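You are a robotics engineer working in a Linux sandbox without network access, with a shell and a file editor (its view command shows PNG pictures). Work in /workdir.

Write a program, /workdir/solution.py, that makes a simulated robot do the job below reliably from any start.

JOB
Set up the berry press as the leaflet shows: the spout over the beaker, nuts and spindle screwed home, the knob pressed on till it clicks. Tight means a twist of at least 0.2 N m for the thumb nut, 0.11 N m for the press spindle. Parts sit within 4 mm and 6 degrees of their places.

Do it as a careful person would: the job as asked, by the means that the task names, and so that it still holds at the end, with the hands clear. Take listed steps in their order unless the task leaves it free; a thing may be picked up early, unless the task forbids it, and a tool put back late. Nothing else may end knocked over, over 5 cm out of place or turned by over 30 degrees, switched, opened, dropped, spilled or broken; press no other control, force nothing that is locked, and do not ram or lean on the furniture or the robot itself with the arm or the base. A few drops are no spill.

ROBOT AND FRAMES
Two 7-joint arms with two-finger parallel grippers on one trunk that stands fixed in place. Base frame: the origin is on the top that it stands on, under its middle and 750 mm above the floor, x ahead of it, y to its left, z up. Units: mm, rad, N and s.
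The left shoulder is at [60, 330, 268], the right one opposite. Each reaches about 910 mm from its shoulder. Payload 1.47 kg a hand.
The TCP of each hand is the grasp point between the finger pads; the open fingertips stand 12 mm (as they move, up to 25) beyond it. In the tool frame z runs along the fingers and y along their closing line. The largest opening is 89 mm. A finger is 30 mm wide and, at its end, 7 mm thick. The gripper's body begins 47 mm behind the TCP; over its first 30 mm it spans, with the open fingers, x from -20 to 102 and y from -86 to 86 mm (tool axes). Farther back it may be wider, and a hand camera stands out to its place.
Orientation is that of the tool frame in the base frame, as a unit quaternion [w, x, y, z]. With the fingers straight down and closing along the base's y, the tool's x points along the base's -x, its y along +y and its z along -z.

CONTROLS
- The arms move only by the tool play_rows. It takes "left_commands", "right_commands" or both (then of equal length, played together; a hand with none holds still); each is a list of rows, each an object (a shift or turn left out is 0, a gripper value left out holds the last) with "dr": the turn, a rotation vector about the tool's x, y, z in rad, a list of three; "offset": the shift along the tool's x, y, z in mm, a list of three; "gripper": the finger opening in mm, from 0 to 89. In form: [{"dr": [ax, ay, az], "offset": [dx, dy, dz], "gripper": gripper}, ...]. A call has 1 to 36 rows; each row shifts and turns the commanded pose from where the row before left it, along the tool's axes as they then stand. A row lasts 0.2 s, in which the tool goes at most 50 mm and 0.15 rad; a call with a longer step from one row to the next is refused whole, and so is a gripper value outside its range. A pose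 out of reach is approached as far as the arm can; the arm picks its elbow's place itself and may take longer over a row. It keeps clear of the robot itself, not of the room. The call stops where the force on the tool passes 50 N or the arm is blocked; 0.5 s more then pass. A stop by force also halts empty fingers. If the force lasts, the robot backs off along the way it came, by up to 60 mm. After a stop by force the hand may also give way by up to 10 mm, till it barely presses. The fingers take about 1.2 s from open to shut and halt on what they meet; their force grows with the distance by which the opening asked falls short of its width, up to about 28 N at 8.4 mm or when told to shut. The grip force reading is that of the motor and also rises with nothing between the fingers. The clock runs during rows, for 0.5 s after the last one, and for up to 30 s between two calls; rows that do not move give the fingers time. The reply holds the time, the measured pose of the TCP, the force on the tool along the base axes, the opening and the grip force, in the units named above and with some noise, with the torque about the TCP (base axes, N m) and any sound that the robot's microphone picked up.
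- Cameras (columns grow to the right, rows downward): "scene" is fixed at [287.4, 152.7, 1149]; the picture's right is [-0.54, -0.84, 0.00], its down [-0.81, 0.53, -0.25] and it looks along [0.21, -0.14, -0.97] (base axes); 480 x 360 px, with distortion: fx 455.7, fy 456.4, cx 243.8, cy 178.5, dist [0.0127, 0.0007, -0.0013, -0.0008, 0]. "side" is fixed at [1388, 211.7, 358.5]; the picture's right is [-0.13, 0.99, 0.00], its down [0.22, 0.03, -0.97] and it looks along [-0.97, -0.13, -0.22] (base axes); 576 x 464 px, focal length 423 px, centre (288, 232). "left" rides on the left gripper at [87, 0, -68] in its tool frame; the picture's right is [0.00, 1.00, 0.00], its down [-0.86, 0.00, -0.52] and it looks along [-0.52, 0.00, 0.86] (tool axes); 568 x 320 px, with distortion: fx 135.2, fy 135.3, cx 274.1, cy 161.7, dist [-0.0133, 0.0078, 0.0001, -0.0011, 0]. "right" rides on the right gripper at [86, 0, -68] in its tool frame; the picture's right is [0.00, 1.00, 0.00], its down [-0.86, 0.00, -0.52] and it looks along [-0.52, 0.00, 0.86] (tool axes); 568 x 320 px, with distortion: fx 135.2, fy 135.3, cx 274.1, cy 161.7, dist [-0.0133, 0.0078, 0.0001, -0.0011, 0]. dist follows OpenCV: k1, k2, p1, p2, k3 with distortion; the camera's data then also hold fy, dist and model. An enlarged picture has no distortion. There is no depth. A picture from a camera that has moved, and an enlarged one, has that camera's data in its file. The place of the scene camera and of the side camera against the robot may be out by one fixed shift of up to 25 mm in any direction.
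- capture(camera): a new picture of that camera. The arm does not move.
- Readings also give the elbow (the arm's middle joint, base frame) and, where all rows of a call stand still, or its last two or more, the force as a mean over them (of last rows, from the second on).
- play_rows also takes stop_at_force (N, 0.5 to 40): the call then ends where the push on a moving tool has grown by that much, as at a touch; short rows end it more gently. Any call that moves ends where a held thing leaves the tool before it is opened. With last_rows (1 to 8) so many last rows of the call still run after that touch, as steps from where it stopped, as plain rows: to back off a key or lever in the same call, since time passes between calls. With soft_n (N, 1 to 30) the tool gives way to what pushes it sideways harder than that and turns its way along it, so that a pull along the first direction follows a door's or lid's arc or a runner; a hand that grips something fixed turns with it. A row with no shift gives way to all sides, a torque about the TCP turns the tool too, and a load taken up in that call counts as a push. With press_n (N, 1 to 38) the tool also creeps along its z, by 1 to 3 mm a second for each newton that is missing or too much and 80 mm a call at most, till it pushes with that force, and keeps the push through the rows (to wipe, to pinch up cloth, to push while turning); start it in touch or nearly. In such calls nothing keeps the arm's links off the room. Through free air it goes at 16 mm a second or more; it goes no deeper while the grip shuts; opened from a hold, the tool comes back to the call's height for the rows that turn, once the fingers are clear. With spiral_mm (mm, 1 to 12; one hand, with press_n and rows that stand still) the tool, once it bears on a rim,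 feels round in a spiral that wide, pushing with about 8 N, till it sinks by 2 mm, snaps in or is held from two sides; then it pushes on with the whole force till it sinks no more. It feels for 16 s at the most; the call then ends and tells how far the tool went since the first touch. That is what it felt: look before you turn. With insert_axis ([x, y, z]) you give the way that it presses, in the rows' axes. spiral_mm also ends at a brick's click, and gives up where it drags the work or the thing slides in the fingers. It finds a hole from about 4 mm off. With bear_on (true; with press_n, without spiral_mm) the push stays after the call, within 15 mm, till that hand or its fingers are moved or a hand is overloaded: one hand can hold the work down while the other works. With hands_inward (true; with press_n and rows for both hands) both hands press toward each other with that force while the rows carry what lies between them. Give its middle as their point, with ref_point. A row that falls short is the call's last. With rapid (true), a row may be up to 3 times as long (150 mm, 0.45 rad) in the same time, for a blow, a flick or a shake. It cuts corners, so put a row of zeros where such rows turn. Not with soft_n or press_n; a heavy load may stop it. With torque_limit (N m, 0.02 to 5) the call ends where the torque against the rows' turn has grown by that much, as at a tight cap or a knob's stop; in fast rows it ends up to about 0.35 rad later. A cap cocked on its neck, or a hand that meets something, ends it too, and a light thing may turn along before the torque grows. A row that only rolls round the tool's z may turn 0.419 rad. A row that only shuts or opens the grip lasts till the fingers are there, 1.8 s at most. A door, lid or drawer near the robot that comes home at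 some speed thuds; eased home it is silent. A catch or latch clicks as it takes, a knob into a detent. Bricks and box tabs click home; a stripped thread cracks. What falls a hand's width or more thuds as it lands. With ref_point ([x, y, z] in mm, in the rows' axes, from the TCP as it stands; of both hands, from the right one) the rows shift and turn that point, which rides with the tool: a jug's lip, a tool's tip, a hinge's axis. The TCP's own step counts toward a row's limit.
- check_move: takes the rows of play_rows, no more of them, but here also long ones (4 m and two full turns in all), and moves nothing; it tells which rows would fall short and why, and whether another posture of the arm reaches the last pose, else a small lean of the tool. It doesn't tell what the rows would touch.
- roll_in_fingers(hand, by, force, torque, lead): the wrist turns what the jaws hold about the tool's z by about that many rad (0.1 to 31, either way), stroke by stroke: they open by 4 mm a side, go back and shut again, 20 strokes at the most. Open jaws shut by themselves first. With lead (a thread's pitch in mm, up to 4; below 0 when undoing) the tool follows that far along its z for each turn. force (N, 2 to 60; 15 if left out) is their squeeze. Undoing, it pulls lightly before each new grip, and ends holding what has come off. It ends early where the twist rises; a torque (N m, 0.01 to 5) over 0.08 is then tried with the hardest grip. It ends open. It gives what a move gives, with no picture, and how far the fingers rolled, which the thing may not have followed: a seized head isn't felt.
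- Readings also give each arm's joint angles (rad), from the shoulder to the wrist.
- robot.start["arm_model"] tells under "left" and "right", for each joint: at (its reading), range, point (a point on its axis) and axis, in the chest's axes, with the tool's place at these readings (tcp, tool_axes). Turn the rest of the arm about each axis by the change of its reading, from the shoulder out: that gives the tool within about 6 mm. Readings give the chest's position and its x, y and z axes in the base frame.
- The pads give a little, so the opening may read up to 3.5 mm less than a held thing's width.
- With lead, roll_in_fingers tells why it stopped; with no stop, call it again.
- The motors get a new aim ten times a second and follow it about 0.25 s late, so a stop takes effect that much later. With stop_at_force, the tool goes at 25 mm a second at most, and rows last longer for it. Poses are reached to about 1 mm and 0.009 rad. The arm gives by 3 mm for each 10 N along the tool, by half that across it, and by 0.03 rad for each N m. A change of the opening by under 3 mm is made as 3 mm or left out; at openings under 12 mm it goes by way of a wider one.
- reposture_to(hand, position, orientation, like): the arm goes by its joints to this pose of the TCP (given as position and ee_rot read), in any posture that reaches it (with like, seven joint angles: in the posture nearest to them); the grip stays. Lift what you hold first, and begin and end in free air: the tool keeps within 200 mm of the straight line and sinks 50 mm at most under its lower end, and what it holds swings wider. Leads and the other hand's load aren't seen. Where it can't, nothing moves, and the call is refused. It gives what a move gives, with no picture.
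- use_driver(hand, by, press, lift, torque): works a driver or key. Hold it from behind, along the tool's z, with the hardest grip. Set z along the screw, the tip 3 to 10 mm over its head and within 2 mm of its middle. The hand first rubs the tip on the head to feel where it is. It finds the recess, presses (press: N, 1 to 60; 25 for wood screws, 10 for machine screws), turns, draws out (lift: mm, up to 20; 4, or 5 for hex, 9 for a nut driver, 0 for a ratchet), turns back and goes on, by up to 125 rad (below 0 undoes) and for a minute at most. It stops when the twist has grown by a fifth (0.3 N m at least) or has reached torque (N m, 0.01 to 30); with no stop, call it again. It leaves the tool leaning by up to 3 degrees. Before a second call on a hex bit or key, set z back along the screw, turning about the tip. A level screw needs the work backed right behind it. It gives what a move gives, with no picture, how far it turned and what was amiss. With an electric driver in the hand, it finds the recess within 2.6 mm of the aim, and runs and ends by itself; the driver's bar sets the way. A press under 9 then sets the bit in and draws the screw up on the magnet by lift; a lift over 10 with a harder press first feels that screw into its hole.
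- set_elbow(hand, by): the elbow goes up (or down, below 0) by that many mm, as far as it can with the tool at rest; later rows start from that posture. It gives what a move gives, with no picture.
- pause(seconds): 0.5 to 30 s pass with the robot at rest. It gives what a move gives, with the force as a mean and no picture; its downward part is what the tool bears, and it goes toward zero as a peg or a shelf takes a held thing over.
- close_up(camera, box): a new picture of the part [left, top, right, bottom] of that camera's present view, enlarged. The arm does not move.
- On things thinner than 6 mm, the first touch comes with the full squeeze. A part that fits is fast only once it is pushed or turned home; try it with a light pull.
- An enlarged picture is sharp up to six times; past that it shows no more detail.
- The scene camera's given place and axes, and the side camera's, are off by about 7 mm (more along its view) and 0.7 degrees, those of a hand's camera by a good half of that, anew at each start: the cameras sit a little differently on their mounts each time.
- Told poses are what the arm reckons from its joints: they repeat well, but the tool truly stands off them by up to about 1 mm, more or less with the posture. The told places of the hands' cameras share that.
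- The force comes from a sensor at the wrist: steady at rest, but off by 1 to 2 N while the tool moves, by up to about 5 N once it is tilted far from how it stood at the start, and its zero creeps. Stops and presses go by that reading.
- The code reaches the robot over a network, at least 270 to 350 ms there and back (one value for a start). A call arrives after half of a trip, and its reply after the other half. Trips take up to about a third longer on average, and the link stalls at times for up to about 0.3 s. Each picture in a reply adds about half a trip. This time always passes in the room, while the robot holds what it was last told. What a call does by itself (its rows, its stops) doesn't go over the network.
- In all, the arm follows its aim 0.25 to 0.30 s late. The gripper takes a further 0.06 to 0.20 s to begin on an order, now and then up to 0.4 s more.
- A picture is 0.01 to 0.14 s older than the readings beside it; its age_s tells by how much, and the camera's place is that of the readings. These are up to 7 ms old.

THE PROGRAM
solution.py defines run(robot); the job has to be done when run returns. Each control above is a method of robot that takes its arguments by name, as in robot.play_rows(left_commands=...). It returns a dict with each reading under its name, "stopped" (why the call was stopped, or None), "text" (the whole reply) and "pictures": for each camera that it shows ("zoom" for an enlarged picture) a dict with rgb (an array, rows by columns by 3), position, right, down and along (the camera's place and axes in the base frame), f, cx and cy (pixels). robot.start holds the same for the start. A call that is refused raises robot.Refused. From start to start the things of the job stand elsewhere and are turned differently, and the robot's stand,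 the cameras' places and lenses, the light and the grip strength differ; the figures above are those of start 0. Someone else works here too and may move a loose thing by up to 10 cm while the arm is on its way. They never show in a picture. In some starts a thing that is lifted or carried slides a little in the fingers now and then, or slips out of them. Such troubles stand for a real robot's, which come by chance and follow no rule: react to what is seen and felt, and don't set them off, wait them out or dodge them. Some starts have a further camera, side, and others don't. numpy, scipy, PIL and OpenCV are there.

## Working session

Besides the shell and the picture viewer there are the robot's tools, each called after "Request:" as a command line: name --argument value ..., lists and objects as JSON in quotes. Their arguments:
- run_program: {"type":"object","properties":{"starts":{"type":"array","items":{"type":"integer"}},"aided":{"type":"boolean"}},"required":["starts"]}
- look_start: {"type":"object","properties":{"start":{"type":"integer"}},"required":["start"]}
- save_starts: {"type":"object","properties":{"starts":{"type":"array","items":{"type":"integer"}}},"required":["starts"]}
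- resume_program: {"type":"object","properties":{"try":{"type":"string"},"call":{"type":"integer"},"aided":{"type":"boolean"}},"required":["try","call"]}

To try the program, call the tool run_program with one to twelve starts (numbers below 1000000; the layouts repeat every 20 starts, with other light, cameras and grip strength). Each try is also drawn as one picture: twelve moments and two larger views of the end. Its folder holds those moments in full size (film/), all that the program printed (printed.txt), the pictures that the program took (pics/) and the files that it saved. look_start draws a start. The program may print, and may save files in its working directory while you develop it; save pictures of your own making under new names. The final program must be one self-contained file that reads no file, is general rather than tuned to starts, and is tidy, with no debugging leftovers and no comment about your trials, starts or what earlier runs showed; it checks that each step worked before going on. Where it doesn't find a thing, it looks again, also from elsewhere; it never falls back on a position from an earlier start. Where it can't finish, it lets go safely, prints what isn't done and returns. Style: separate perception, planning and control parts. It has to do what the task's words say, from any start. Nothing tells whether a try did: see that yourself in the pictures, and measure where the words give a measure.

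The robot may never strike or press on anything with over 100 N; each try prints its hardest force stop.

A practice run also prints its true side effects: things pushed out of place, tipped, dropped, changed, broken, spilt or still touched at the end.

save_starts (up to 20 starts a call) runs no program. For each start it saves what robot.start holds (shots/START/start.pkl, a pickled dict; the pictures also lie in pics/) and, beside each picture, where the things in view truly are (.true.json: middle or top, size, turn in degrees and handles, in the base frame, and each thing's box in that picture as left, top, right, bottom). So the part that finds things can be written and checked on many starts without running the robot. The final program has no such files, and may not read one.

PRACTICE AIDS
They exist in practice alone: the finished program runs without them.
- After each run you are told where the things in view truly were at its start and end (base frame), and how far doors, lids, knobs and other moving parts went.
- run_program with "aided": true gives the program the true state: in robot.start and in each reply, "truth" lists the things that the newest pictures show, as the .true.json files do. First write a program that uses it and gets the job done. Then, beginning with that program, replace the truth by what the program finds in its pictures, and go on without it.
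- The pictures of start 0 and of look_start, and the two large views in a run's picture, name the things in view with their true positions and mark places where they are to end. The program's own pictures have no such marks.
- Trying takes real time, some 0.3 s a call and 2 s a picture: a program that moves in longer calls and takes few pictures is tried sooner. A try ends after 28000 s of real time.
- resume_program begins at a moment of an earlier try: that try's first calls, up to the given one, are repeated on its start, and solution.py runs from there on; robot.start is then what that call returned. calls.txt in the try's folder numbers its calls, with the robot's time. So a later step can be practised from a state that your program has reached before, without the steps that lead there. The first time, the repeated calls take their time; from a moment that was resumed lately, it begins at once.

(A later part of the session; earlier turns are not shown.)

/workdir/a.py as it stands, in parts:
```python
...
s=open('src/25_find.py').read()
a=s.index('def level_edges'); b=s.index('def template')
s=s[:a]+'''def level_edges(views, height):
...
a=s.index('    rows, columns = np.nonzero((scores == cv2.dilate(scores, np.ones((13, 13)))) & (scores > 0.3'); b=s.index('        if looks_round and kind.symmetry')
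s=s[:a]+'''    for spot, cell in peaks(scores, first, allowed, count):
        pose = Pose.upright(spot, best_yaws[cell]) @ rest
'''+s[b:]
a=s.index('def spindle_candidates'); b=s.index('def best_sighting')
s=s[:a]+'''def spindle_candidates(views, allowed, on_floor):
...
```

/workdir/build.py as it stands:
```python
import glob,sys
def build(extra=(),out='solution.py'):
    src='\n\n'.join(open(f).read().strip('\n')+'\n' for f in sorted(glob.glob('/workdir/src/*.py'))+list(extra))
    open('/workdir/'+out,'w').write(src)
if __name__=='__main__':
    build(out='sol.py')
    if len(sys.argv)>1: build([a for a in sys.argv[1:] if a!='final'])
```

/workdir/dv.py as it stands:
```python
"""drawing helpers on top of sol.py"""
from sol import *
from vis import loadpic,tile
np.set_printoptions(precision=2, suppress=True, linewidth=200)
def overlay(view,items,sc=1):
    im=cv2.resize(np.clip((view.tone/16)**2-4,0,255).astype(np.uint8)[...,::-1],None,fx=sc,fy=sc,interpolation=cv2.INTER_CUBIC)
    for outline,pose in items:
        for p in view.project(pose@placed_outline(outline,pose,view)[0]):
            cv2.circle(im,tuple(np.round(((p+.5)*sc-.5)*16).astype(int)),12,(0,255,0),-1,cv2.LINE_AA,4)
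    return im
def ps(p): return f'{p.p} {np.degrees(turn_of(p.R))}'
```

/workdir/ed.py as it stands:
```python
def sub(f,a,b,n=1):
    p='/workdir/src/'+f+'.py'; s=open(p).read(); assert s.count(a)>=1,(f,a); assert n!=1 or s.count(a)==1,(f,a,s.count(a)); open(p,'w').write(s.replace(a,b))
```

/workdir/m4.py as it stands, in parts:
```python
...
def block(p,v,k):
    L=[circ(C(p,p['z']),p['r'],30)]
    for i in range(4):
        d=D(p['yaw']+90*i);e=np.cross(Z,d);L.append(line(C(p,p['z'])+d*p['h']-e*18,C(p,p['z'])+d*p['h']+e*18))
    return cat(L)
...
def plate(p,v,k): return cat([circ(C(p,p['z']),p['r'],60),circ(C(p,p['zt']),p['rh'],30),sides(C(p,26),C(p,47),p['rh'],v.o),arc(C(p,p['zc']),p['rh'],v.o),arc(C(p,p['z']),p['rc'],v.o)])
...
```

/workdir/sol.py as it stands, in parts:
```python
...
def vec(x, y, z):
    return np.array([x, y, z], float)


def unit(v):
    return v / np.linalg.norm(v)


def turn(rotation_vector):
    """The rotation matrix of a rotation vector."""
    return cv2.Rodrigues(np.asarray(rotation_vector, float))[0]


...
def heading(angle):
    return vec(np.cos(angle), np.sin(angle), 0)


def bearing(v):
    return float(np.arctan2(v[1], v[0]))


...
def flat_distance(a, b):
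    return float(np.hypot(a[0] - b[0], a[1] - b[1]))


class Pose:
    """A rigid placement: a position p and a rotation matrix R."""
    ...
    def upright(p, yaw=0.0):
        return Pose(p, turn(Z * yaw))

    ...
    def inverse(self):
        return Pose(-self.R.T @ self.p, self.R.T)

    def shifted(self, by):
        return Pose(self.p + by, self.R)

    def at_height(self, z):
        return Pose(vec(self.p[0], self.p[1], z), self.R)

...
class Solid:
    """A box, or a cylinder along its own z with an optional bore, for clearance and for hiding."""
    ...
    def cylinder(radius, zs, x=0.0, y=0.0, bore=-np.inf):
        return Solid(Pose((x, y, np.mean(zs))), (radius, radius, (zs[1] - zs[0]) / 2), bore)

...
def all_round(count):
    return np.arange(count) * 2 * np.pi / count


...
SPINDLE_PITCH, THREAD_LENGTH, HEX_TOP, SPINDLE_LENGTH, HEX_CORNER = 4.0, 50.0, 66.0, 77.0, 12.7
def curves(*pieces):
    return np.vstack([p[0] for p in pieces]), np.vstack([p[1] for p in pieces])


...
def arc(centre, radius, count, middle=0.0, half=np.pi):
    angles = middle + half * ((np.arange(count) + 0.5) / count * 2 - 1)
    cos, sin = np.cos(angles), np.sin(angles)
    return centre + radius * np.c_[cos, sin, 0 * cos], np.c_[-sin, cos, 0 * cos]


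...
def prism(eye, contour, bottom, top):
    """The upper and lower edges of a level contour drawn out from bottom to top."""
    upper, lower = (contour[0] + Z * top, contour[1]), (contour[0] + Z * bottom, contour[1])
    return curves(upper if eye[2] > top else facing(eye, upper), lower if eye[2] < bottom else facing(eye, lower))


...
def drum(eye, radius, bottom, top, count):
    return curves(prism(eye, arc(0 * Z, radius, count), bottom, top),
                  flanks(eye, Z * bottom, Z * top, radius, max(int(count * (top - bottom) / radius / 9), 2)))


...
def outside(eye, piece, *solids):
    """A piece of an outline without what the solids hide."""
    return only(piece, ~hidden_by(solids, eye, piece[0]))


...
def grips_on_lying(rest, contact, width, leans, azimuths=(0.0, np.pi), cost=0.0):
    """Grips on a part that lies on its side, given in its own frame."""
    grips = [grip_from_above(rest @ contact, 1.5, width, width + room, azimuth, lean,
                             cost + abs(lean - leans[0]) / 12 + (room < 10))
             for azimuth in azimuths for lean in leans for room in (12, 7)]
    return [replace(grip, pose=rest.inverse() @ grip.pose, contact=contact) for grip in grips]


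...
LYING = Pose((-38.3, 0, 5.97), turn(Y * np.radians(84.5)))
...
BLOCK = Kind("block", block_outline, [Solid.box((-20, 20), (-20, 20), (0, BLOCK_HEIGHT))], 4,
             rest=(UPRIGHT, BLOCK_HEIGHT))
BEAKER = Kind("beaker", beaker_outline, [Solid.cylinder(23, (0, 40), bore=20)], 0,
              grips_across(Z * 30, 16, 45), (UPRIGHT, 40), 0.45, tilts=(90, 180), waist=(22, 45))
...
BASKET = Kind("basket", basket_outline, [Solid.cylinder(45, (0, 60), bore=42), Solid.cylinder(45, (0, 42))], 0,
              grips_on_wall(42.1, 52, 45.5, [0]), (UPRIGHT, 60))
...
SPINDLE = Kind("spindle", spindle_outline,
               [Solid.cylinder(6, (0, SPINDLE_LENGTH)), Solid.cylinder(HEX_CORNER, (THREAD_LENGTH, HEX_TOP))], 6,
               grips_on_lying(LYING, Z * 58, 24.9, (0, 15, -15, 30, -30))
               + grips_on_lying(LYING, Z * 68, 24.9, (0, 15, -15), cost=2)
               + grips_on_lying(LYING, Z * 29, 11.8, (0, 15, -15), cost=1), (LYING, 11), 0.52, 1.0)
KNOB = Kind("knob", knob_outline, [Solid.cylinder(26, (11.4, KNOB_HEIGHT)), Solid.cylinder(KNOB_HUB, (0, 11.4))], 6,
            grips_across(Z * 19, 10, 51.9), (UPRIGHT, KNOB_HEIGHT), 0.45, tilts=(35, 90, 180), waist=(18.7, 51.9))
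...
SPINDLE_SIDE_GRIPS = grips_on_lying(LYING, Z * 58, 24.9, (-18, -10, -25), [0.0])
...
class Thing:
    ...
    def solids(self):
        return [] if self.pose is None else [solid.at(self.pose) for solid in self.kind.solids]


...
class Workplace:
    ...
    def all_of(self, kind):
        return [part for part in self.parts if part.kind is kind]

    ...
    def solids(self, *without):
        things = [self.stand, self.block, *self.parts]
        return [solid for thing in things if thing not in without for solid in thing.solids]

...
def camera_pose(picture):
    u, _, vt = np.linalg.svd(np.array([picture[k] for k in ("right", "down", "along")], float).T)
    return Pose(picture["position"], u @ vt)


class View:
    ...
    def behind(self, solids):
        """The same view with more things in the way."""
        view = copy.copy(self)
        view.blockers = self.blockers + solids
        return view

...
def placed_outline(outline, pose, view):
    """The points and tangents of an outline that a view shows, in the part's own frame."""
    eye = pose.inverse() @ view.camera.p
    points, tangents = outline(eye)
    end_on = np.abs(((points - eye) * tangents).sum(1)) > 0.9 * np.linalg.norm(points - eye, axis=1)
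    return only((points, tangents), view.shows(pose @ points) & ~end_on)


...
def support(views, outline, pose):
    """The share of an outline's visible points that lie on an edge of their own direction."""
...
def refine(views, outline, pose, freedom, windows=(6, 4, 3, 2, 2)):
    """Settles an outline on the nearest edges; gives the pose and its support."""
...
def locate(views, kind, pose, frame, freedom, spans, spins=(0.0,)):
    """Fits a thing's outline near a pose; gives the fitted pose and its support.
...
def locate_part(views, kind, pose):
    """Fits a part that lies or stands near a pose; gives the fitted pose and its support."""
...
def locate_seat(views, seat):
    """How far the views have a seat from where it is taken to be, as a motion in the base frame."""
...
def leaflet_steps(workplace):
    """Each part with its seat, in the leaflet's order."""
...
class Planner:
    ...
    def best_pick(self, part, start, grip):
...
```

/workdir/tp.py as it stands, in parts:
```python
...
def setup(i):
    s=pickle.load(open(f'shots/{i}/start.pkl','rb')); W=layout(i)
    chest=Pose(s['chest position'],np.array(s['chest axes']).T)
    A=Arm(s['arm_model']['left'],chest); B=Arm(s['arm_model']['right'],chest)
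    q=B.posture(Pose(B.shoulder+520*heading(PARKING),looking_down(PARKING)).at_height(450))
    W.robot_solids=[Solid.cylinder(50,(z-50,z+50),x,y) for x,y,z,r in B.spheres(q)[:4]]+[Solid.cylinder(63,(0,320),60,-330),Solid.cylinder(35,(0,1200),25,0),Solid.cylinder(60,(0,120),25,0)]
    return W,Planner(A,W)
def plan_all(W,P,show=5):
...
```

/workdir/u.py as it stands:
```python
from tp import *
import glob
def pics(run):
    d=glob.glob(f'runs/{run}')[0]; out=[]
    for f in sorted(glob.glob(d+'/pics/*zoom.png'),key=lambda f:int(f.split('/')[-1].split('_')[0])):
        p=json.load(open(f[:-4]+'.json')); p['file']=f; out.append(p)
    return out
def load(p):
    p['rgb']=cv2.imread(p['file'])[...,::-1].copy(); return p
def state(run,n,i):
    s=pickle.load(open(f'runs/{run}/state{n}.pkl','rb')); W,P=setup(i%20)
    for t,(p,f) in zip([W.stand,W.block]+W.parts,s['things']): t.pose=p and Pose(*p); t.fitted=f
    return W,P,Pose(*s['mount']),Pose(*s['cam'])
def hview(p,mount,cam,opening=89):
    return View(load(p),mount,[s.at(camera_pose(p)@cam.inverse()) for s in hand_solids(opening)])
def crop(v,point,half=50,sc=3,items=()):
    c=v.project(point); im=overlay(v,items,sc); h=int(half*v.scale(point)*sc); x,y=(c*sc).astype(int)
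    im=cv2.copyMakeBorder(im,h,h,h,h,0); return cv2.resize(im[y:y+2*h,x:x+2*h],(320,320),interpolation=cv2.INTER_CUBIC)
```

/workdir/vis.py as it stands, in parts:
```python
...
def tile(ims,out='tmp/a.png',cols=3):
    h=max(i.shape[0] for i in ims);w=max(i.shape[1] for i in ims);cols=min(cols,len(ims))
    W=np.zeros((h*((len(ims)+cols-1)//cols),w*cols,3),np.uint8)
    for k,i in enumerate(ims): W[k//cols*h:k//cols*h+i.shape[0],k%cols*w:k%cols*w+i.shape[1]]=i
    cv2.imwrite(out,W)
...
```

```bash
cd /workdir && python3 - <<'E'
from ed import sub
sub('17_things','''               + grips_on_lying(LYING, Z * 29, 11.8, (0, 15, -15), cost=1), (LYING, 11), 0.52, 1.0)''','''               + grips_on_lying(LYING, Z * 29, 11.8, (0, 15, -15), cost=1)
               + grips_on_lying(LYING, Z * SPINDLE_LENGTH / 2, 77, (10, -10, 20, -20), (-np.pi / 2, np.pi / 2), 5),
               (LYING, 11), 0.52, 1.0)''')
E
python3 build.py; cat > t9.py <<'E'
from tp import *
W,P=setup(18); s=W.all_of(SPINDLE)[0]; c=s.pose@(Z*38); print(c,flat_distance(c,P.arm.shoulder),np.degrees(bearing(c-P.arm.shoulder)),np.degrees(bearing(s.pose.R[:,2])))
print(plan_all(W,P))
# reach map: where on the mat can each kind be taken at all
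W,P=setup(18)
for p in W.parts: p.pose=None
for part,seat in [leaflet_steps(W)[k] for k in (0,5,7)]:
    print(part.kind.name)
    for y in (90,0,-100,-205):
        line=''
        for x in (-390,-300,-200,0,200,300,390):
            n=0
            for yaw in (all_round(4)+.4 if part.kind is SPINDLE else [0]):
                pose=W.stand.pose@Pose.upright(vec(x,y,12),yaw)@part.kind.rest[0]
                n+=any(P.best_pick(part,pose,g) for g in part.kind.grips[::2])
            line+=f' {n}'
        print(y,line)
E
time python3 t9.py
```

```text
[730.94 173.47  21.61] 688.9363050193527 -13.123933750751466 -83.0
['ndle STOP w77/89 lean 10 5.0+0.6+0.6']
beaker
90  1 1 1 1 1 1 1
0  1 1 1 0 1 1 1
-100  1 1 1 1 1 1 1
-205  1 1 1 1 1 1 0
thumb nut
90  1 1 1 0 1 1 1
0  1 1 1 0 1 1 1
-100  1 1 1 0 1 1 1
-205  1 1 1 1 1 1 0
spindle
90  3 4 4 2 4 4 4
0  4 4 4 0 4 4 4
-100  4 4 4 0 4 4 4
-205  4 4 4 4 4 4 1
real	0m28.735s
user	0m28.464s
sys	0m0.053s
```

```bash
cd /workdir && python3 - <<'E'
from ed import sub
sub('17_things','for lean in (0, 15, -15, 30, -30) for room in (15, 8)]','for lean in (0, 15, -15, 30, -30, 42) for room in (15, 8)]')
E
python3 build.py; cat > t9.py <<'E'
from u import *
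ims=[]
for i in (61,63,64,68,69,70):
    ps_=pics(f'026_start{i}'); 
    if i==61: print({k:v for k,v in ps_[-1].items() if k!='rgb'})
    W,P,mount,cam=state(f'026_start{i}',8,i); k=W.all_of(KNOB)[0]
    v=hview(ps_[-4],mount,cam,67); p,s=locate_part([v],KNOB,k.pose)
    ims.append(crop(v,p@(Z*20),45,2,[(knob_outline,p)]))
    if i in (61,63): ims.append(crop(v,p@(Z*20),45,2,[]))
    if i in (61,70): ims.append(cv2.resize(cv2.imread(ps_[-2]['file']),(568,320))[:,124:444]); ims.append(cv2.imread(ps_[-1]['file'])[:,124:444])
tile(ims,'tmp/a.png',4)
E
python3 t9.py
```

```text
{'position': [472.2, 25.6, 381.5], 'right': [-0.5105, -0.8598, 0.0045], 'down': [-0.7328, 0.4378, 0.5208], 'along': [-0.4499, 0.2626, -0.8536], 'f': 607.7, 'cx': 288.4, 'cy': 162.5, 'age_s': 0.038, 'file': 'runs/026_start61/pics/720_zoom.png'}
```

View /workdir/tmp/a.png

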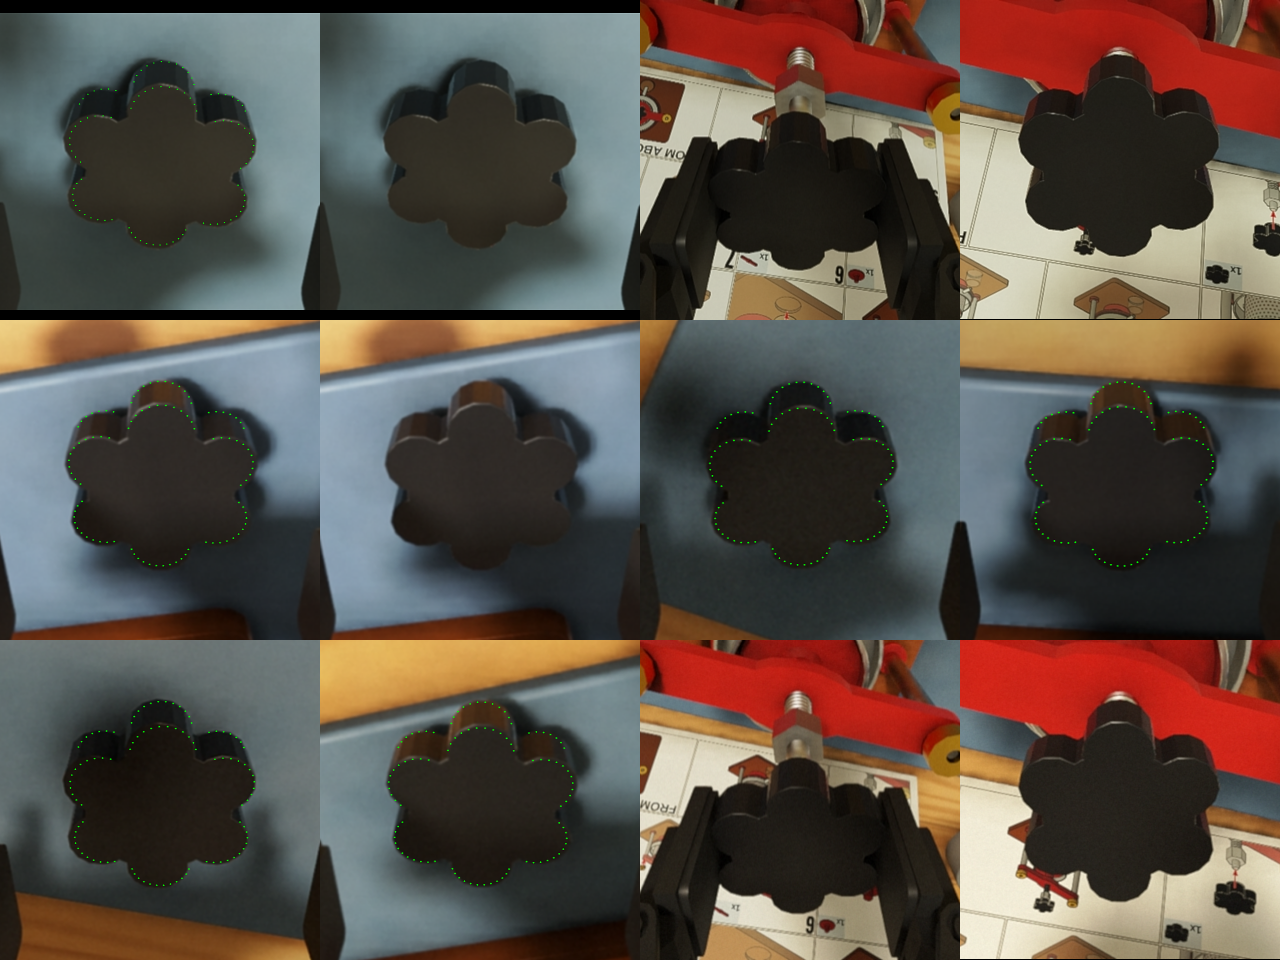

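```bash
cd /workdir && cat > t9.py <<'E'
from u import *
import sol
def mk(rc,rl,z0,z1):
    def o(eye):
        star = curves(*[arc(rc * heading(a), rl, 12, a, 1.45) for a in all_round(6)])
        body = [Solid.cylinder(rl-.3, (z0+.3, z1-.3), *rc * heading(a)[:2]) for a in all_round(6)]+[Solid.cylinder(18, (z0+.3, z1-.3))]
        return outside(eye, prism(eye, star, z0,z1), *body)
    return o
D=[]
for i in (61,63,64,68,69,70):
    ps_=pics(f'026_start{i}'); W,P,mount,cam=state(f'026_start{i}',8,i); k=W.all_of(KNOB)[0]
    vs=[hview(ps_[-4],mount,cam,67),hview(ps_[-3],mount,cam,52)]; p,s=locate_part(vs[:1],KNOB,k.pose); D.append((vs,p.at_height(11.6)))
def sc(par):
    r=[refine(vs,mk(*par),p,(4,4,0,0,0,.1),(6,4,2,2)) for vs,p in D]; return np.mean([s for _,s in r])
par=np.array([18,8.5,11.4,26]); best=sc(par); print(best)
for step in (.4,.4,.2,.2):
    for k in range(4):
        for d in (step,-step):
            while True:
                q=par.copy(); q[k]+=d; s=sc(q)
                if s>best: best,par=s,q
                else: break
    print(par,best)
E
time python3 t9.py
```

```text
0.4216937230231272
[18.8  8.5 11.  26. ] 0.6675516592354894
[18.8  8.5 11.  26. ] 0.6675516592354894
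[19.   8.5 11.2 25.8] 0.6747716963975372
[19.   8.5 11.  25.8] 0.6801073861384247
real	0m11.051s
user	0m10.744s
sys	0m0.255s
```

```bash
cd /workdir && python3 - <<'E'
import json
seen=set()
for i in range(4):
  for k in json.load(open(f'shots/{i}/pics/000_scene.true.json'))['things']:
    if k['name'] not in seen: seen.add(k['name']); print(k['name'],k['size'])
E
cat >> t9.py <<'E'
for rc,rl in ((19,9),(19.5,8.5),(19.5,9),(20,8),(20,8.5),(19,8.5),(19,8),(19.5,8),(18.5,9)):
    print(rc,rl,['%.2f'%sc((rc,rl,z0,z1)) for z0,z1 in ((11,26),(10,26),(12,26),(10,24),(8,22))])
E
sed -i 's/^for step in (.4,.4,.2,.2):/for step in ():/' t9.py; python3 t9.py
```

```text
juice beaker [46.0, 46.0, 40.0]
juice pan [124.0, 154.0, 24.0]
currant basket [90.0, 88.0, 60.0]
pressing plate [81.0, 79.0, 36.0]
cross beam [202.0, 39.0, 14.0]
thumb nut [28.0, 28.0, 16.0]
press spindle [25.0, 22.0, 77.0]
star knob [52.0, 52.0, 26.0]
0.4216937230231272
19 9 ['0.60', '0.58', '0.64', '0.32', '0.17']
19.5 8.5 ['0.59', '0.58', '0.65', '0.38', '0.17']
19.5 9 ['0.42', '0.41', '0.42', '0.28', '0.16']
20 8 ['0.61', '0.58', '0.65', '0.43', '0.17']
20 8.5 ['0.49', '0.48', '0.52', '0.29', '0.16']
19 8.5 ['0.67', '0.64', '0.66', '0.44', '0.16']
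19 8 ['0.48', '0.46', '0.47', '0.40', '0.16']
19.5 8 ['0.65', '0.60', '0.62', '0.43', '0.16']
18.5 9 ['0.63', '0.60', '0.66', '0.45', '0.17']Traceback (most recent call last):
  File "<stdin>", line 5, in <module>
KeyError: 'size'
```

```bash
cd /workdir && python3 - <<'E'
from ed import sub
sub('15_shapes','arc(18 * heading(a), 8.5, 12, a, 1.45)','arc(19 * heading(a), 8.5, 12, a, 1.45)')
sub('15_shapes','*18 * heading(a)[:2])','*19 * heading(a)[:2])')
E
python3 build.py; cat > t9.py <<'E'
from u import *
ims=[]
def near(run,pt,rad):
    out=[]
    for p in pics(run):
        c=camera_pose(p); tcp=(c@cam.inverse()).p
        if np.linalg.norm(tcp-pt)<rad: out.append((p,tcp))
    return out
for i in (68,70,63):
    run=f'026_start{i}'; W,P,mount,cam=state(run,7,i)
    r=near(run,W.block.pose.p+Z*100,22); print(i,[(p['file'][-12:],t) for p,t in r])
    ims.append(cv2.imread(r[0][0]['file']))
W,P,mount,cam=state('026_start68',3,68); r=near('026_start68',W.stand.pose.p+Z*190,14); print([(p['file'][-12:],t) for p,t in r])
ims.append(cv2.imread(r[0][0]['file']))
tile(ims,'tmp/a.png',2)
E
python3 t9.py; grep -A5 "^> plate" runs/026*/printed.txt | grep seat | cut -c1-80
```

```text
68 [('473_zoom.png', array([490.64, 268.35, 120.07])), ('486_zoom.png', array([507.11, 275.5 , 125.36]))]
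70 [('317_zoom.png', array([451.78, 232.23, 123.49])), ('327_zoom.png', array([453.31, 233.89, 123.43])), ('336_zoom.png', array([452.59, 232.4 , 118.61])), ('384_zoom.png', array([484.06, 245.51, 123.72])), ('399_zoom.png', array([469.79, 236.39, 125.05]))]
63 [('380_zoom.png', array([453.68, 233.51, 120.68])), ('394_zoom.png', array([468.72, 237.85, 125.55]))]
[('124_zoom.png', array([427.89, 104.  , 197.91])), ('134_zoom.png', array([423.37, 103.63, 199.55])), ('139_zoom.png', array([426.65, 101.85, 191.87])), ('175_zoom.png', array([428.78, 102.66, 197.89]))]
runs/026_start61/printed.txt-  seat d[ 0.9  0.1 -0. ] 0.00
runs/026_start63/printed.txt-  seat d[ 0.3 -0.1 -0.2] 0.00
runs/026_start64/printed.txt-  seat d[ 0.   0.  -0.2] 0.00
runs/026_start68/printed.txt-  seat d[-4.  -1.   0.1] -0.00
runs/026_start68/printed.txt-  seat d[-0.4 -1.4 -0.1] 0.00
runs/026_start69/printed.txt-  seat d[-0.1  0.1 -0.2] -0.00
runs/026_start70/printed.txt-  seat d[-0.   0.3 -0. ] 0.00
```

View /workdir/tmp/a.png

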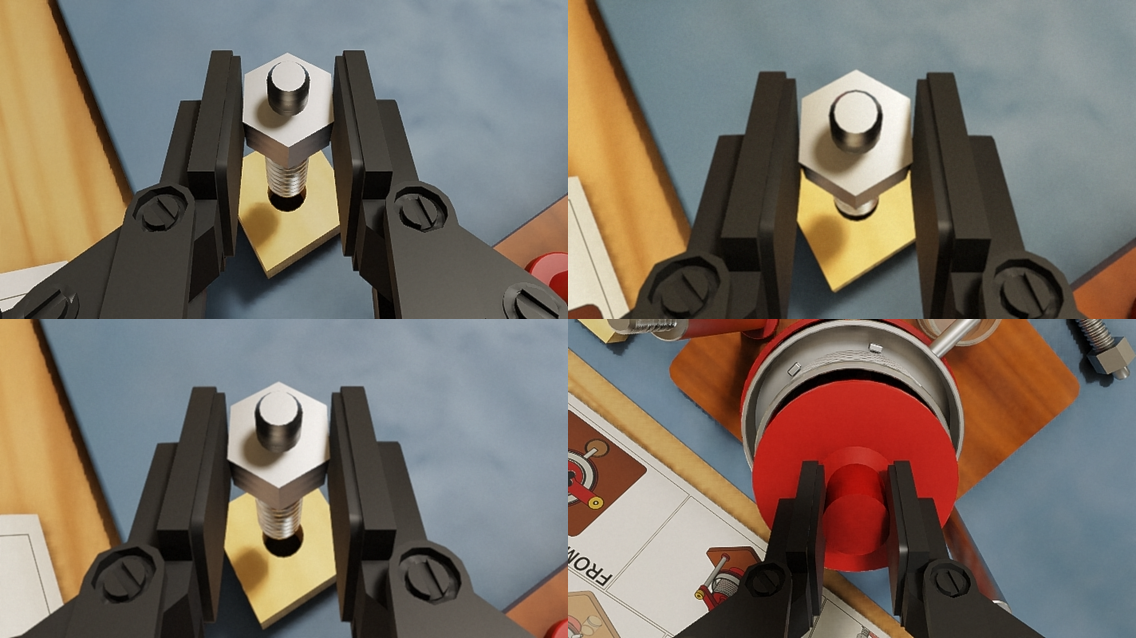

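```bash
cd /workdir && cat > t9.py <<'E'
from u import *
ims=[]
def near(run,pt,rad):
    out=[]
    for p in pics(run):
        c=camera_pose(p); tool=(c@cam.inverse())
        if np.linalg.norm(tool.p-pt)<rad: out.append((p,tool))
    return out
for i in (61,63,64,68,69,70):
    run=f'026_start{i}'; W,P,mount,cam=state(run,7,i)
    r=near(run,W.block.pose.p+Z*100,32); r=[x for x in r if x[1].R[2,2]>-.7]
    p,tool=r[0]; v=hview(p,mount,cam,24.9); seat=leaflet_steps(W)[7][1].via
    m=locate_seat([v],seat); b=m@W.block.pose; print(i,b.p-W.block.pose.p,support([v],block_outline,b),np.degrees(W.block.pose.yaw))
    ims.append(crop(v,b@(Z*22),36,3,[(block_outline,b)]))
    r2=near(run,W.block.pose.p+Z*112,12)
    if i in (61,63): 
        v=hview(r2[-1][0],mount,cam,40); ims.append(crop(v,b@(Z*22),36,3,[(block_outline,locate_part([v],BLOCK,b)[0])]))
tile(ims,'tmp/a.png',4)
E
python3 t9.py
```

```text
61 [-1.2   1.69  0.22] 0.49742669164273035 44.51957682009849
63 [ 1.11 -0.67  0.15] 0.590219545654839 44.96207747779973
64 [1.49 0.01 0.16] 0.5722369821058743 44.98758351494755
68 [1.83 0.03 0.13] 0.4554996129942875 44.872739723765896
69 [ 2.97 -0.81 -0.09] 0.4886108377325428 45.26092805826218
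70 [ 0.92 -0.39  0.06] 0.5366618050772549 44.59333122294615
```

View /workdir/tmp/a.png

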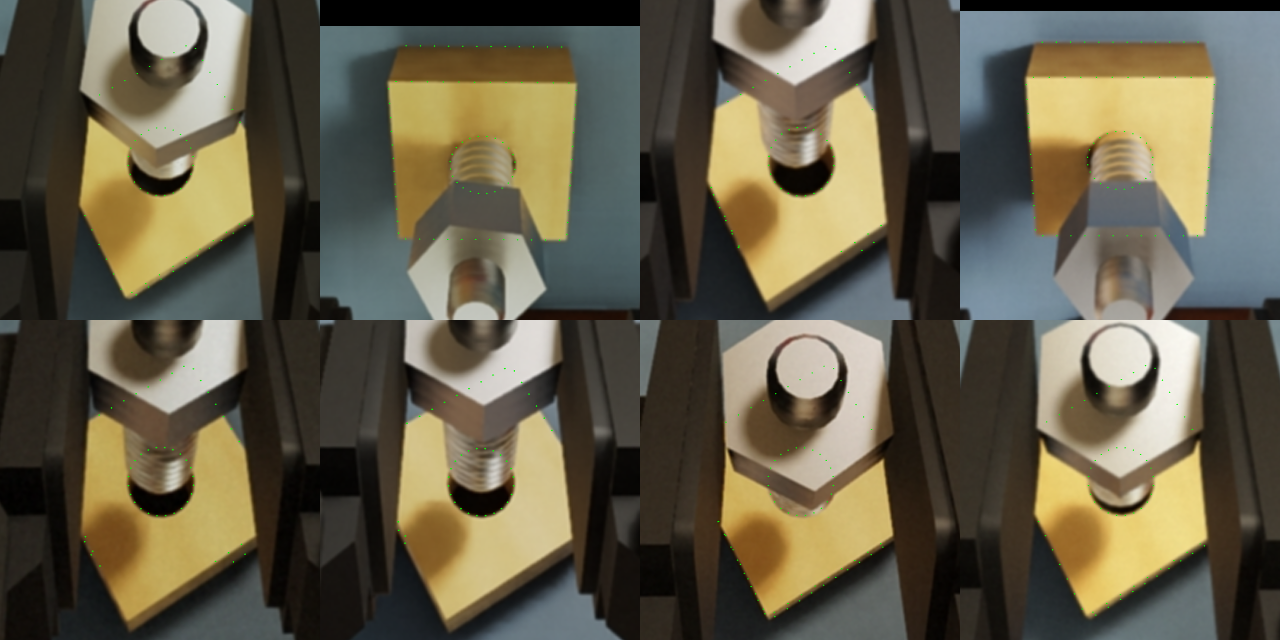

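```bash
cd /workdir && cat > t9.py <<'E'
from u import *
def near(run,pt,rad):
    out=[]
    for p in pics(run):
        c=camera_pose(p); tool=(c@cam.inverse())
        if np.linalg.norm(tool.p-pt)<rad: out.append((p,tool))
    return out
for i in (61,63,64,68,69,70):
    run=f'026_start{i}'; W,P,mount,cam=state(run,3,i)
    p,tool=near(run,W.stand.pose.p+Z*195,14)[0]; v=hview(p,mount,cam,21.6); plate,seat=leaflet_steps(W)[3]
    plate.pose=seat.pose.shifted(Z*38); v=v.behind(W.solids(seat.base)); base=seat.base.pose; line=f'{i} '
    for sp in (0,1,2,3):
        q,s=locate([v],BASKET,base,Pose(base@(Z*60)),(1.5,1.5,.5,0,0,.01),(sp,sp,0)); line+=f'{(q.p-base.p)[:2]} {s:.2f} | '
    print(line,len(placed_outline(basket_outline,base,v)[0]))
for i in (61,63,64,68,69,70):
    run=f'026_start{i}'; W,P,mount,cam=state(run,7,i)
    r=near(run,W.block.pose.p+Z*100,32); p,tool=[x for x in r if x[1].R[2,2]>-.7][0]; v=hview(p,mount,cam,24.9)
    g=min(SPINDLE_SIDE_GRIPS,key=lambda g:(tool@g.pose.inverse()).tilt); pose=tool@g.pose.inverse(); line=f'{i} tilt {np.degrees(pose.tilt):.1f} tip {(pose.p-W.block.pose.p)[:2]} '
    frame=Pose.upright(pose@g.contact,bearing(np.cross(tool.R[:,1],Z)))
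    for lean in (0.002,0.008,0.02):
        q,s=locate([v],SPINDLE,pose,frame,(3,1,4,.002,lean,.01),(8,1,10)); line+=f'| {q.p-pose.p} {np.degrees(q.tilt):.1f} {s:.2f}'
    print(line)
E
python3 t9.py
```

```text
61 [0.92 0.13] 0.94 | [0.93 0.13] 0.94 | [-1.13  1.91] 0.00 | [-1.13  1.91] 0.00 |  22
63 [ 0.32 -0.06] 0.66 | [ 0.32 -0.06] 0.66 | [ 0.32 -0.06] 0.66 | [ 0.32 -0.06] 0.66 |  85
64 [0.03 0.04] 0.65 | [0.03 0.04] 0.65 | [0.03 0.04] 0.65 | [0.03 0.04] 0.65 |  92
68 [0.38 0.21] 0.73 | [0.38 0.21] 0.73 | [0.38 0.21] 0.73 | [-3.04 -0.99] 0.76 |  70
69 [-0.11  0.14] 0.70 | [-0.11  0.14] 0.70 | [-0.11  0.14] 0.70 | [-0.11  0.14] 0.70 |  87
70 [-0.05  0.27] 0.69 | [-0.04  0.28] 0.69 | [-0.04  0.28] 0.69 | [-0.04  0.28] 0.69 |  68
61 tilt 0.2 tip [-0.05 -0.19] | [ 3.04  0.87 -8.85] 0.2 0.53| [ 3.03  0.92 -9.  ] 0.3 0.53| [ 3.07  0.9  -9.39] 0.3 0.53
63 tilt 0.2 tip [1.13 0.33] | [0.7  0.2  0.39] 0.2 0.56| [0.64 0.16 0.3 ] 0.3 0.58| [-1.5  -0.49  1.3 ] 1.9 0.64
64 tilt 0.1 tip [1.5  0.26] | [-0.08 -0.19  0.38] 0.1 0.56| [ 0.01 -0.12 -0.09] 0.2 0.56| [-1.1  -0.5   0.54] 1.0 0.64
68 tilt 0.1 tip [1.55 0.32] | [ 0.04 -0.14 -0.26] 0.1 0.58| [-0.12 -0.2  -0.06] 0.1 0.59| [-2.28 -0.81  0.89] 1.8 0.65
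69 tilt 0.2 tip [-1.07 -0.29] | [ 0.03 -0.74 -0.37] 0.2 0.64| [-0.31 -1.    0.65] 0.4 0.67| [-1.05 -1.03  0.06] 1.1 0.66
70 tilt 0.1 tip [-0.   -0.32] | [ 0.26 -0.15 -1.92] 0.1 0.55| [ 0.06 -0.22 -1.77] 0.2 0.54| [-1.24 -0.56 -1.74] 1.4 0.60
```

```bash
cd /workdir && cat > t9.py <<'E'
from u import *
run='026_start61'; W,P,mount,cam=state(run,0,61); ps_=pics(run); ims=[]
for k in range(10,27):
    p=ps_[k]; tool=camera_pose(p)@cam.inverse(); print(k,p['file'][-12:],tool.p,'%.0f'%np.degrees(np.arccos(-tool.R[2,2])),end='; ')
for k in (10,13,17,18,19,22,23,24):
    ims.append(cv2.imread(ps_[k]['file'])[:,124:444])
tile(ims,'tmp/a.png',4)
E
python3 t9.py
```

```text
10 030_zoom.png [ 485.71 -123.82   90.77] 0; 11 035_zoom.png [ 487.22 -122.74   50.26] 0; 12 044_zoom.png [ 466.55 -100.14  329.87] 0; 13 046_zoom.png [ 466.64 -100.23  329.89] 0; 14 051_zoom.png [ 478.01 -130.35   78.26] 55; 15 056_zoom.png [ 478.89 -129.85   40.02] 55; 16 064_zoom.png [ 353.56 -162.25   70.71] 35; 17 073_zoom.png [ 351.44 -136.76  330.15] 0; 18 076_zoom.png [ 352.38 -137.88  329.87] 0; 19 081_zoom.png [ 338.49 -158.51   90.8 ] 56; 20 086_zoom.png [ 337.31 -158.14   50.21] 56; 21 093_zoom.png [ 358.94 -162.58   65.87] 35; 22 102_zoom.png [ 330.01 -135.7   329.8 ] 0; 23 105_zoom.png [ 329.45 -134.97  329.97] 0; 24 109_zoom.png [ 342.92 -160.98   90.88] 0; 25 114_zoom.png [ 344.23 -161.53   49.73] 0; 26 121_zoom.png [462.76   3.85  87.28] 0; 
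```

View /workdir/tmp/a.png

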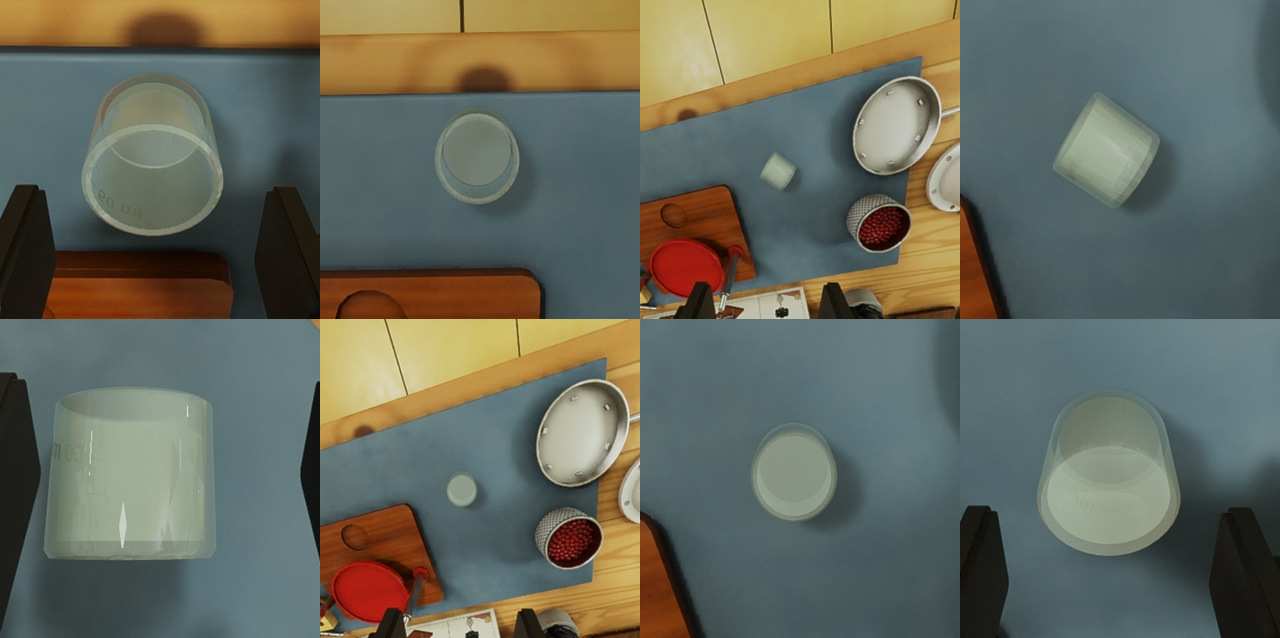

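```bash
cd /workdir && cat > t9.py <<'E'
from u import *
run='026_start61'; W,P,mount,cam=state(run,0,61); ps_=pics(run)
up=Pose(vec(486,-122,11.8)); dn=Pose(vec(343,-161,51.8),turn(Y*np.pi))
d=unit(vec(347-368.4,0.2,0)); ly=Pose(vec(347,-162,35)+20*d,np.c_[Z,np.cross(-d,Z),-d]); # true: floor at the -x end?
def flip(p): return p@Pose(Z*40,turn(Y*np.pi))
def mk(zf,rf):
    return lambda eye: curves(drum(eye,23,0,40,48),arc(Z*40,20,48),arc(Z*zf,rf,48))
for zf,rf in ((3,20),(4,20),(5,20),(4,19)):
  print(zf,rf)
  K=replace(BEAKER,outline=mk(zf,rf)); line=''
  for k,pose,op in ((10,up,60),(12,up,60),(13,up,60),(14,up,59),(17,ly,59),(18,ly,59),(19,ly,59),(22,dn,59),(23,dn,59),(24,dn,60)):
    v=hview(ps_[k],mount,cam,op); a=locate_part([v],K,pose); b=locate_part([v],K,flip(pose)); line+=f'{k}: {a[1]:.2f}/{b[1]:.2f}  '
  print(line)
E
python3 t9.py
```

```text
3 20
10: 0.79/0.59  12: 0.69/0.71  13: 0.87/0.87  14: 0.89/0.77  17: 0.62/0.56  18: 0.69/0.59  19: 0.70/0.58  22: 0.68/0.69  23: 0.85/0.81  24: 0.70/0.46  
4 20
10: 0.81/0.48  12: 0.69/0.71  13: 0.87/0.87  14: 0.88/0.72  17: 0.60/0.50  18: 0.74/0.59  19: 0.70/0.59  22: 0.67/0.69  23: 0.84/0.79  24: 0.67/0.41  
5 20
10: 0.79/0.47  12: 0.69/0.71  13: 0.86/0.86  14: 0.85/0.68  17: 0.53/0.47  18: 0.56/0.47  19: 0.41/0.61  22: 0.67/0.68  23: 0.84/0.77  24: 0.63/0.45  
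4 19
10: 0.67/0.53  12: 0.68/0.71  13: 0.80/0.75  14: 0.69/0.62  17: 0.62/0.52  18: 0.75/0.59  19: 0.70/0.60  22: 0.61/0.73  23: 0.70/0.82  24: 0.48/0.44  
```

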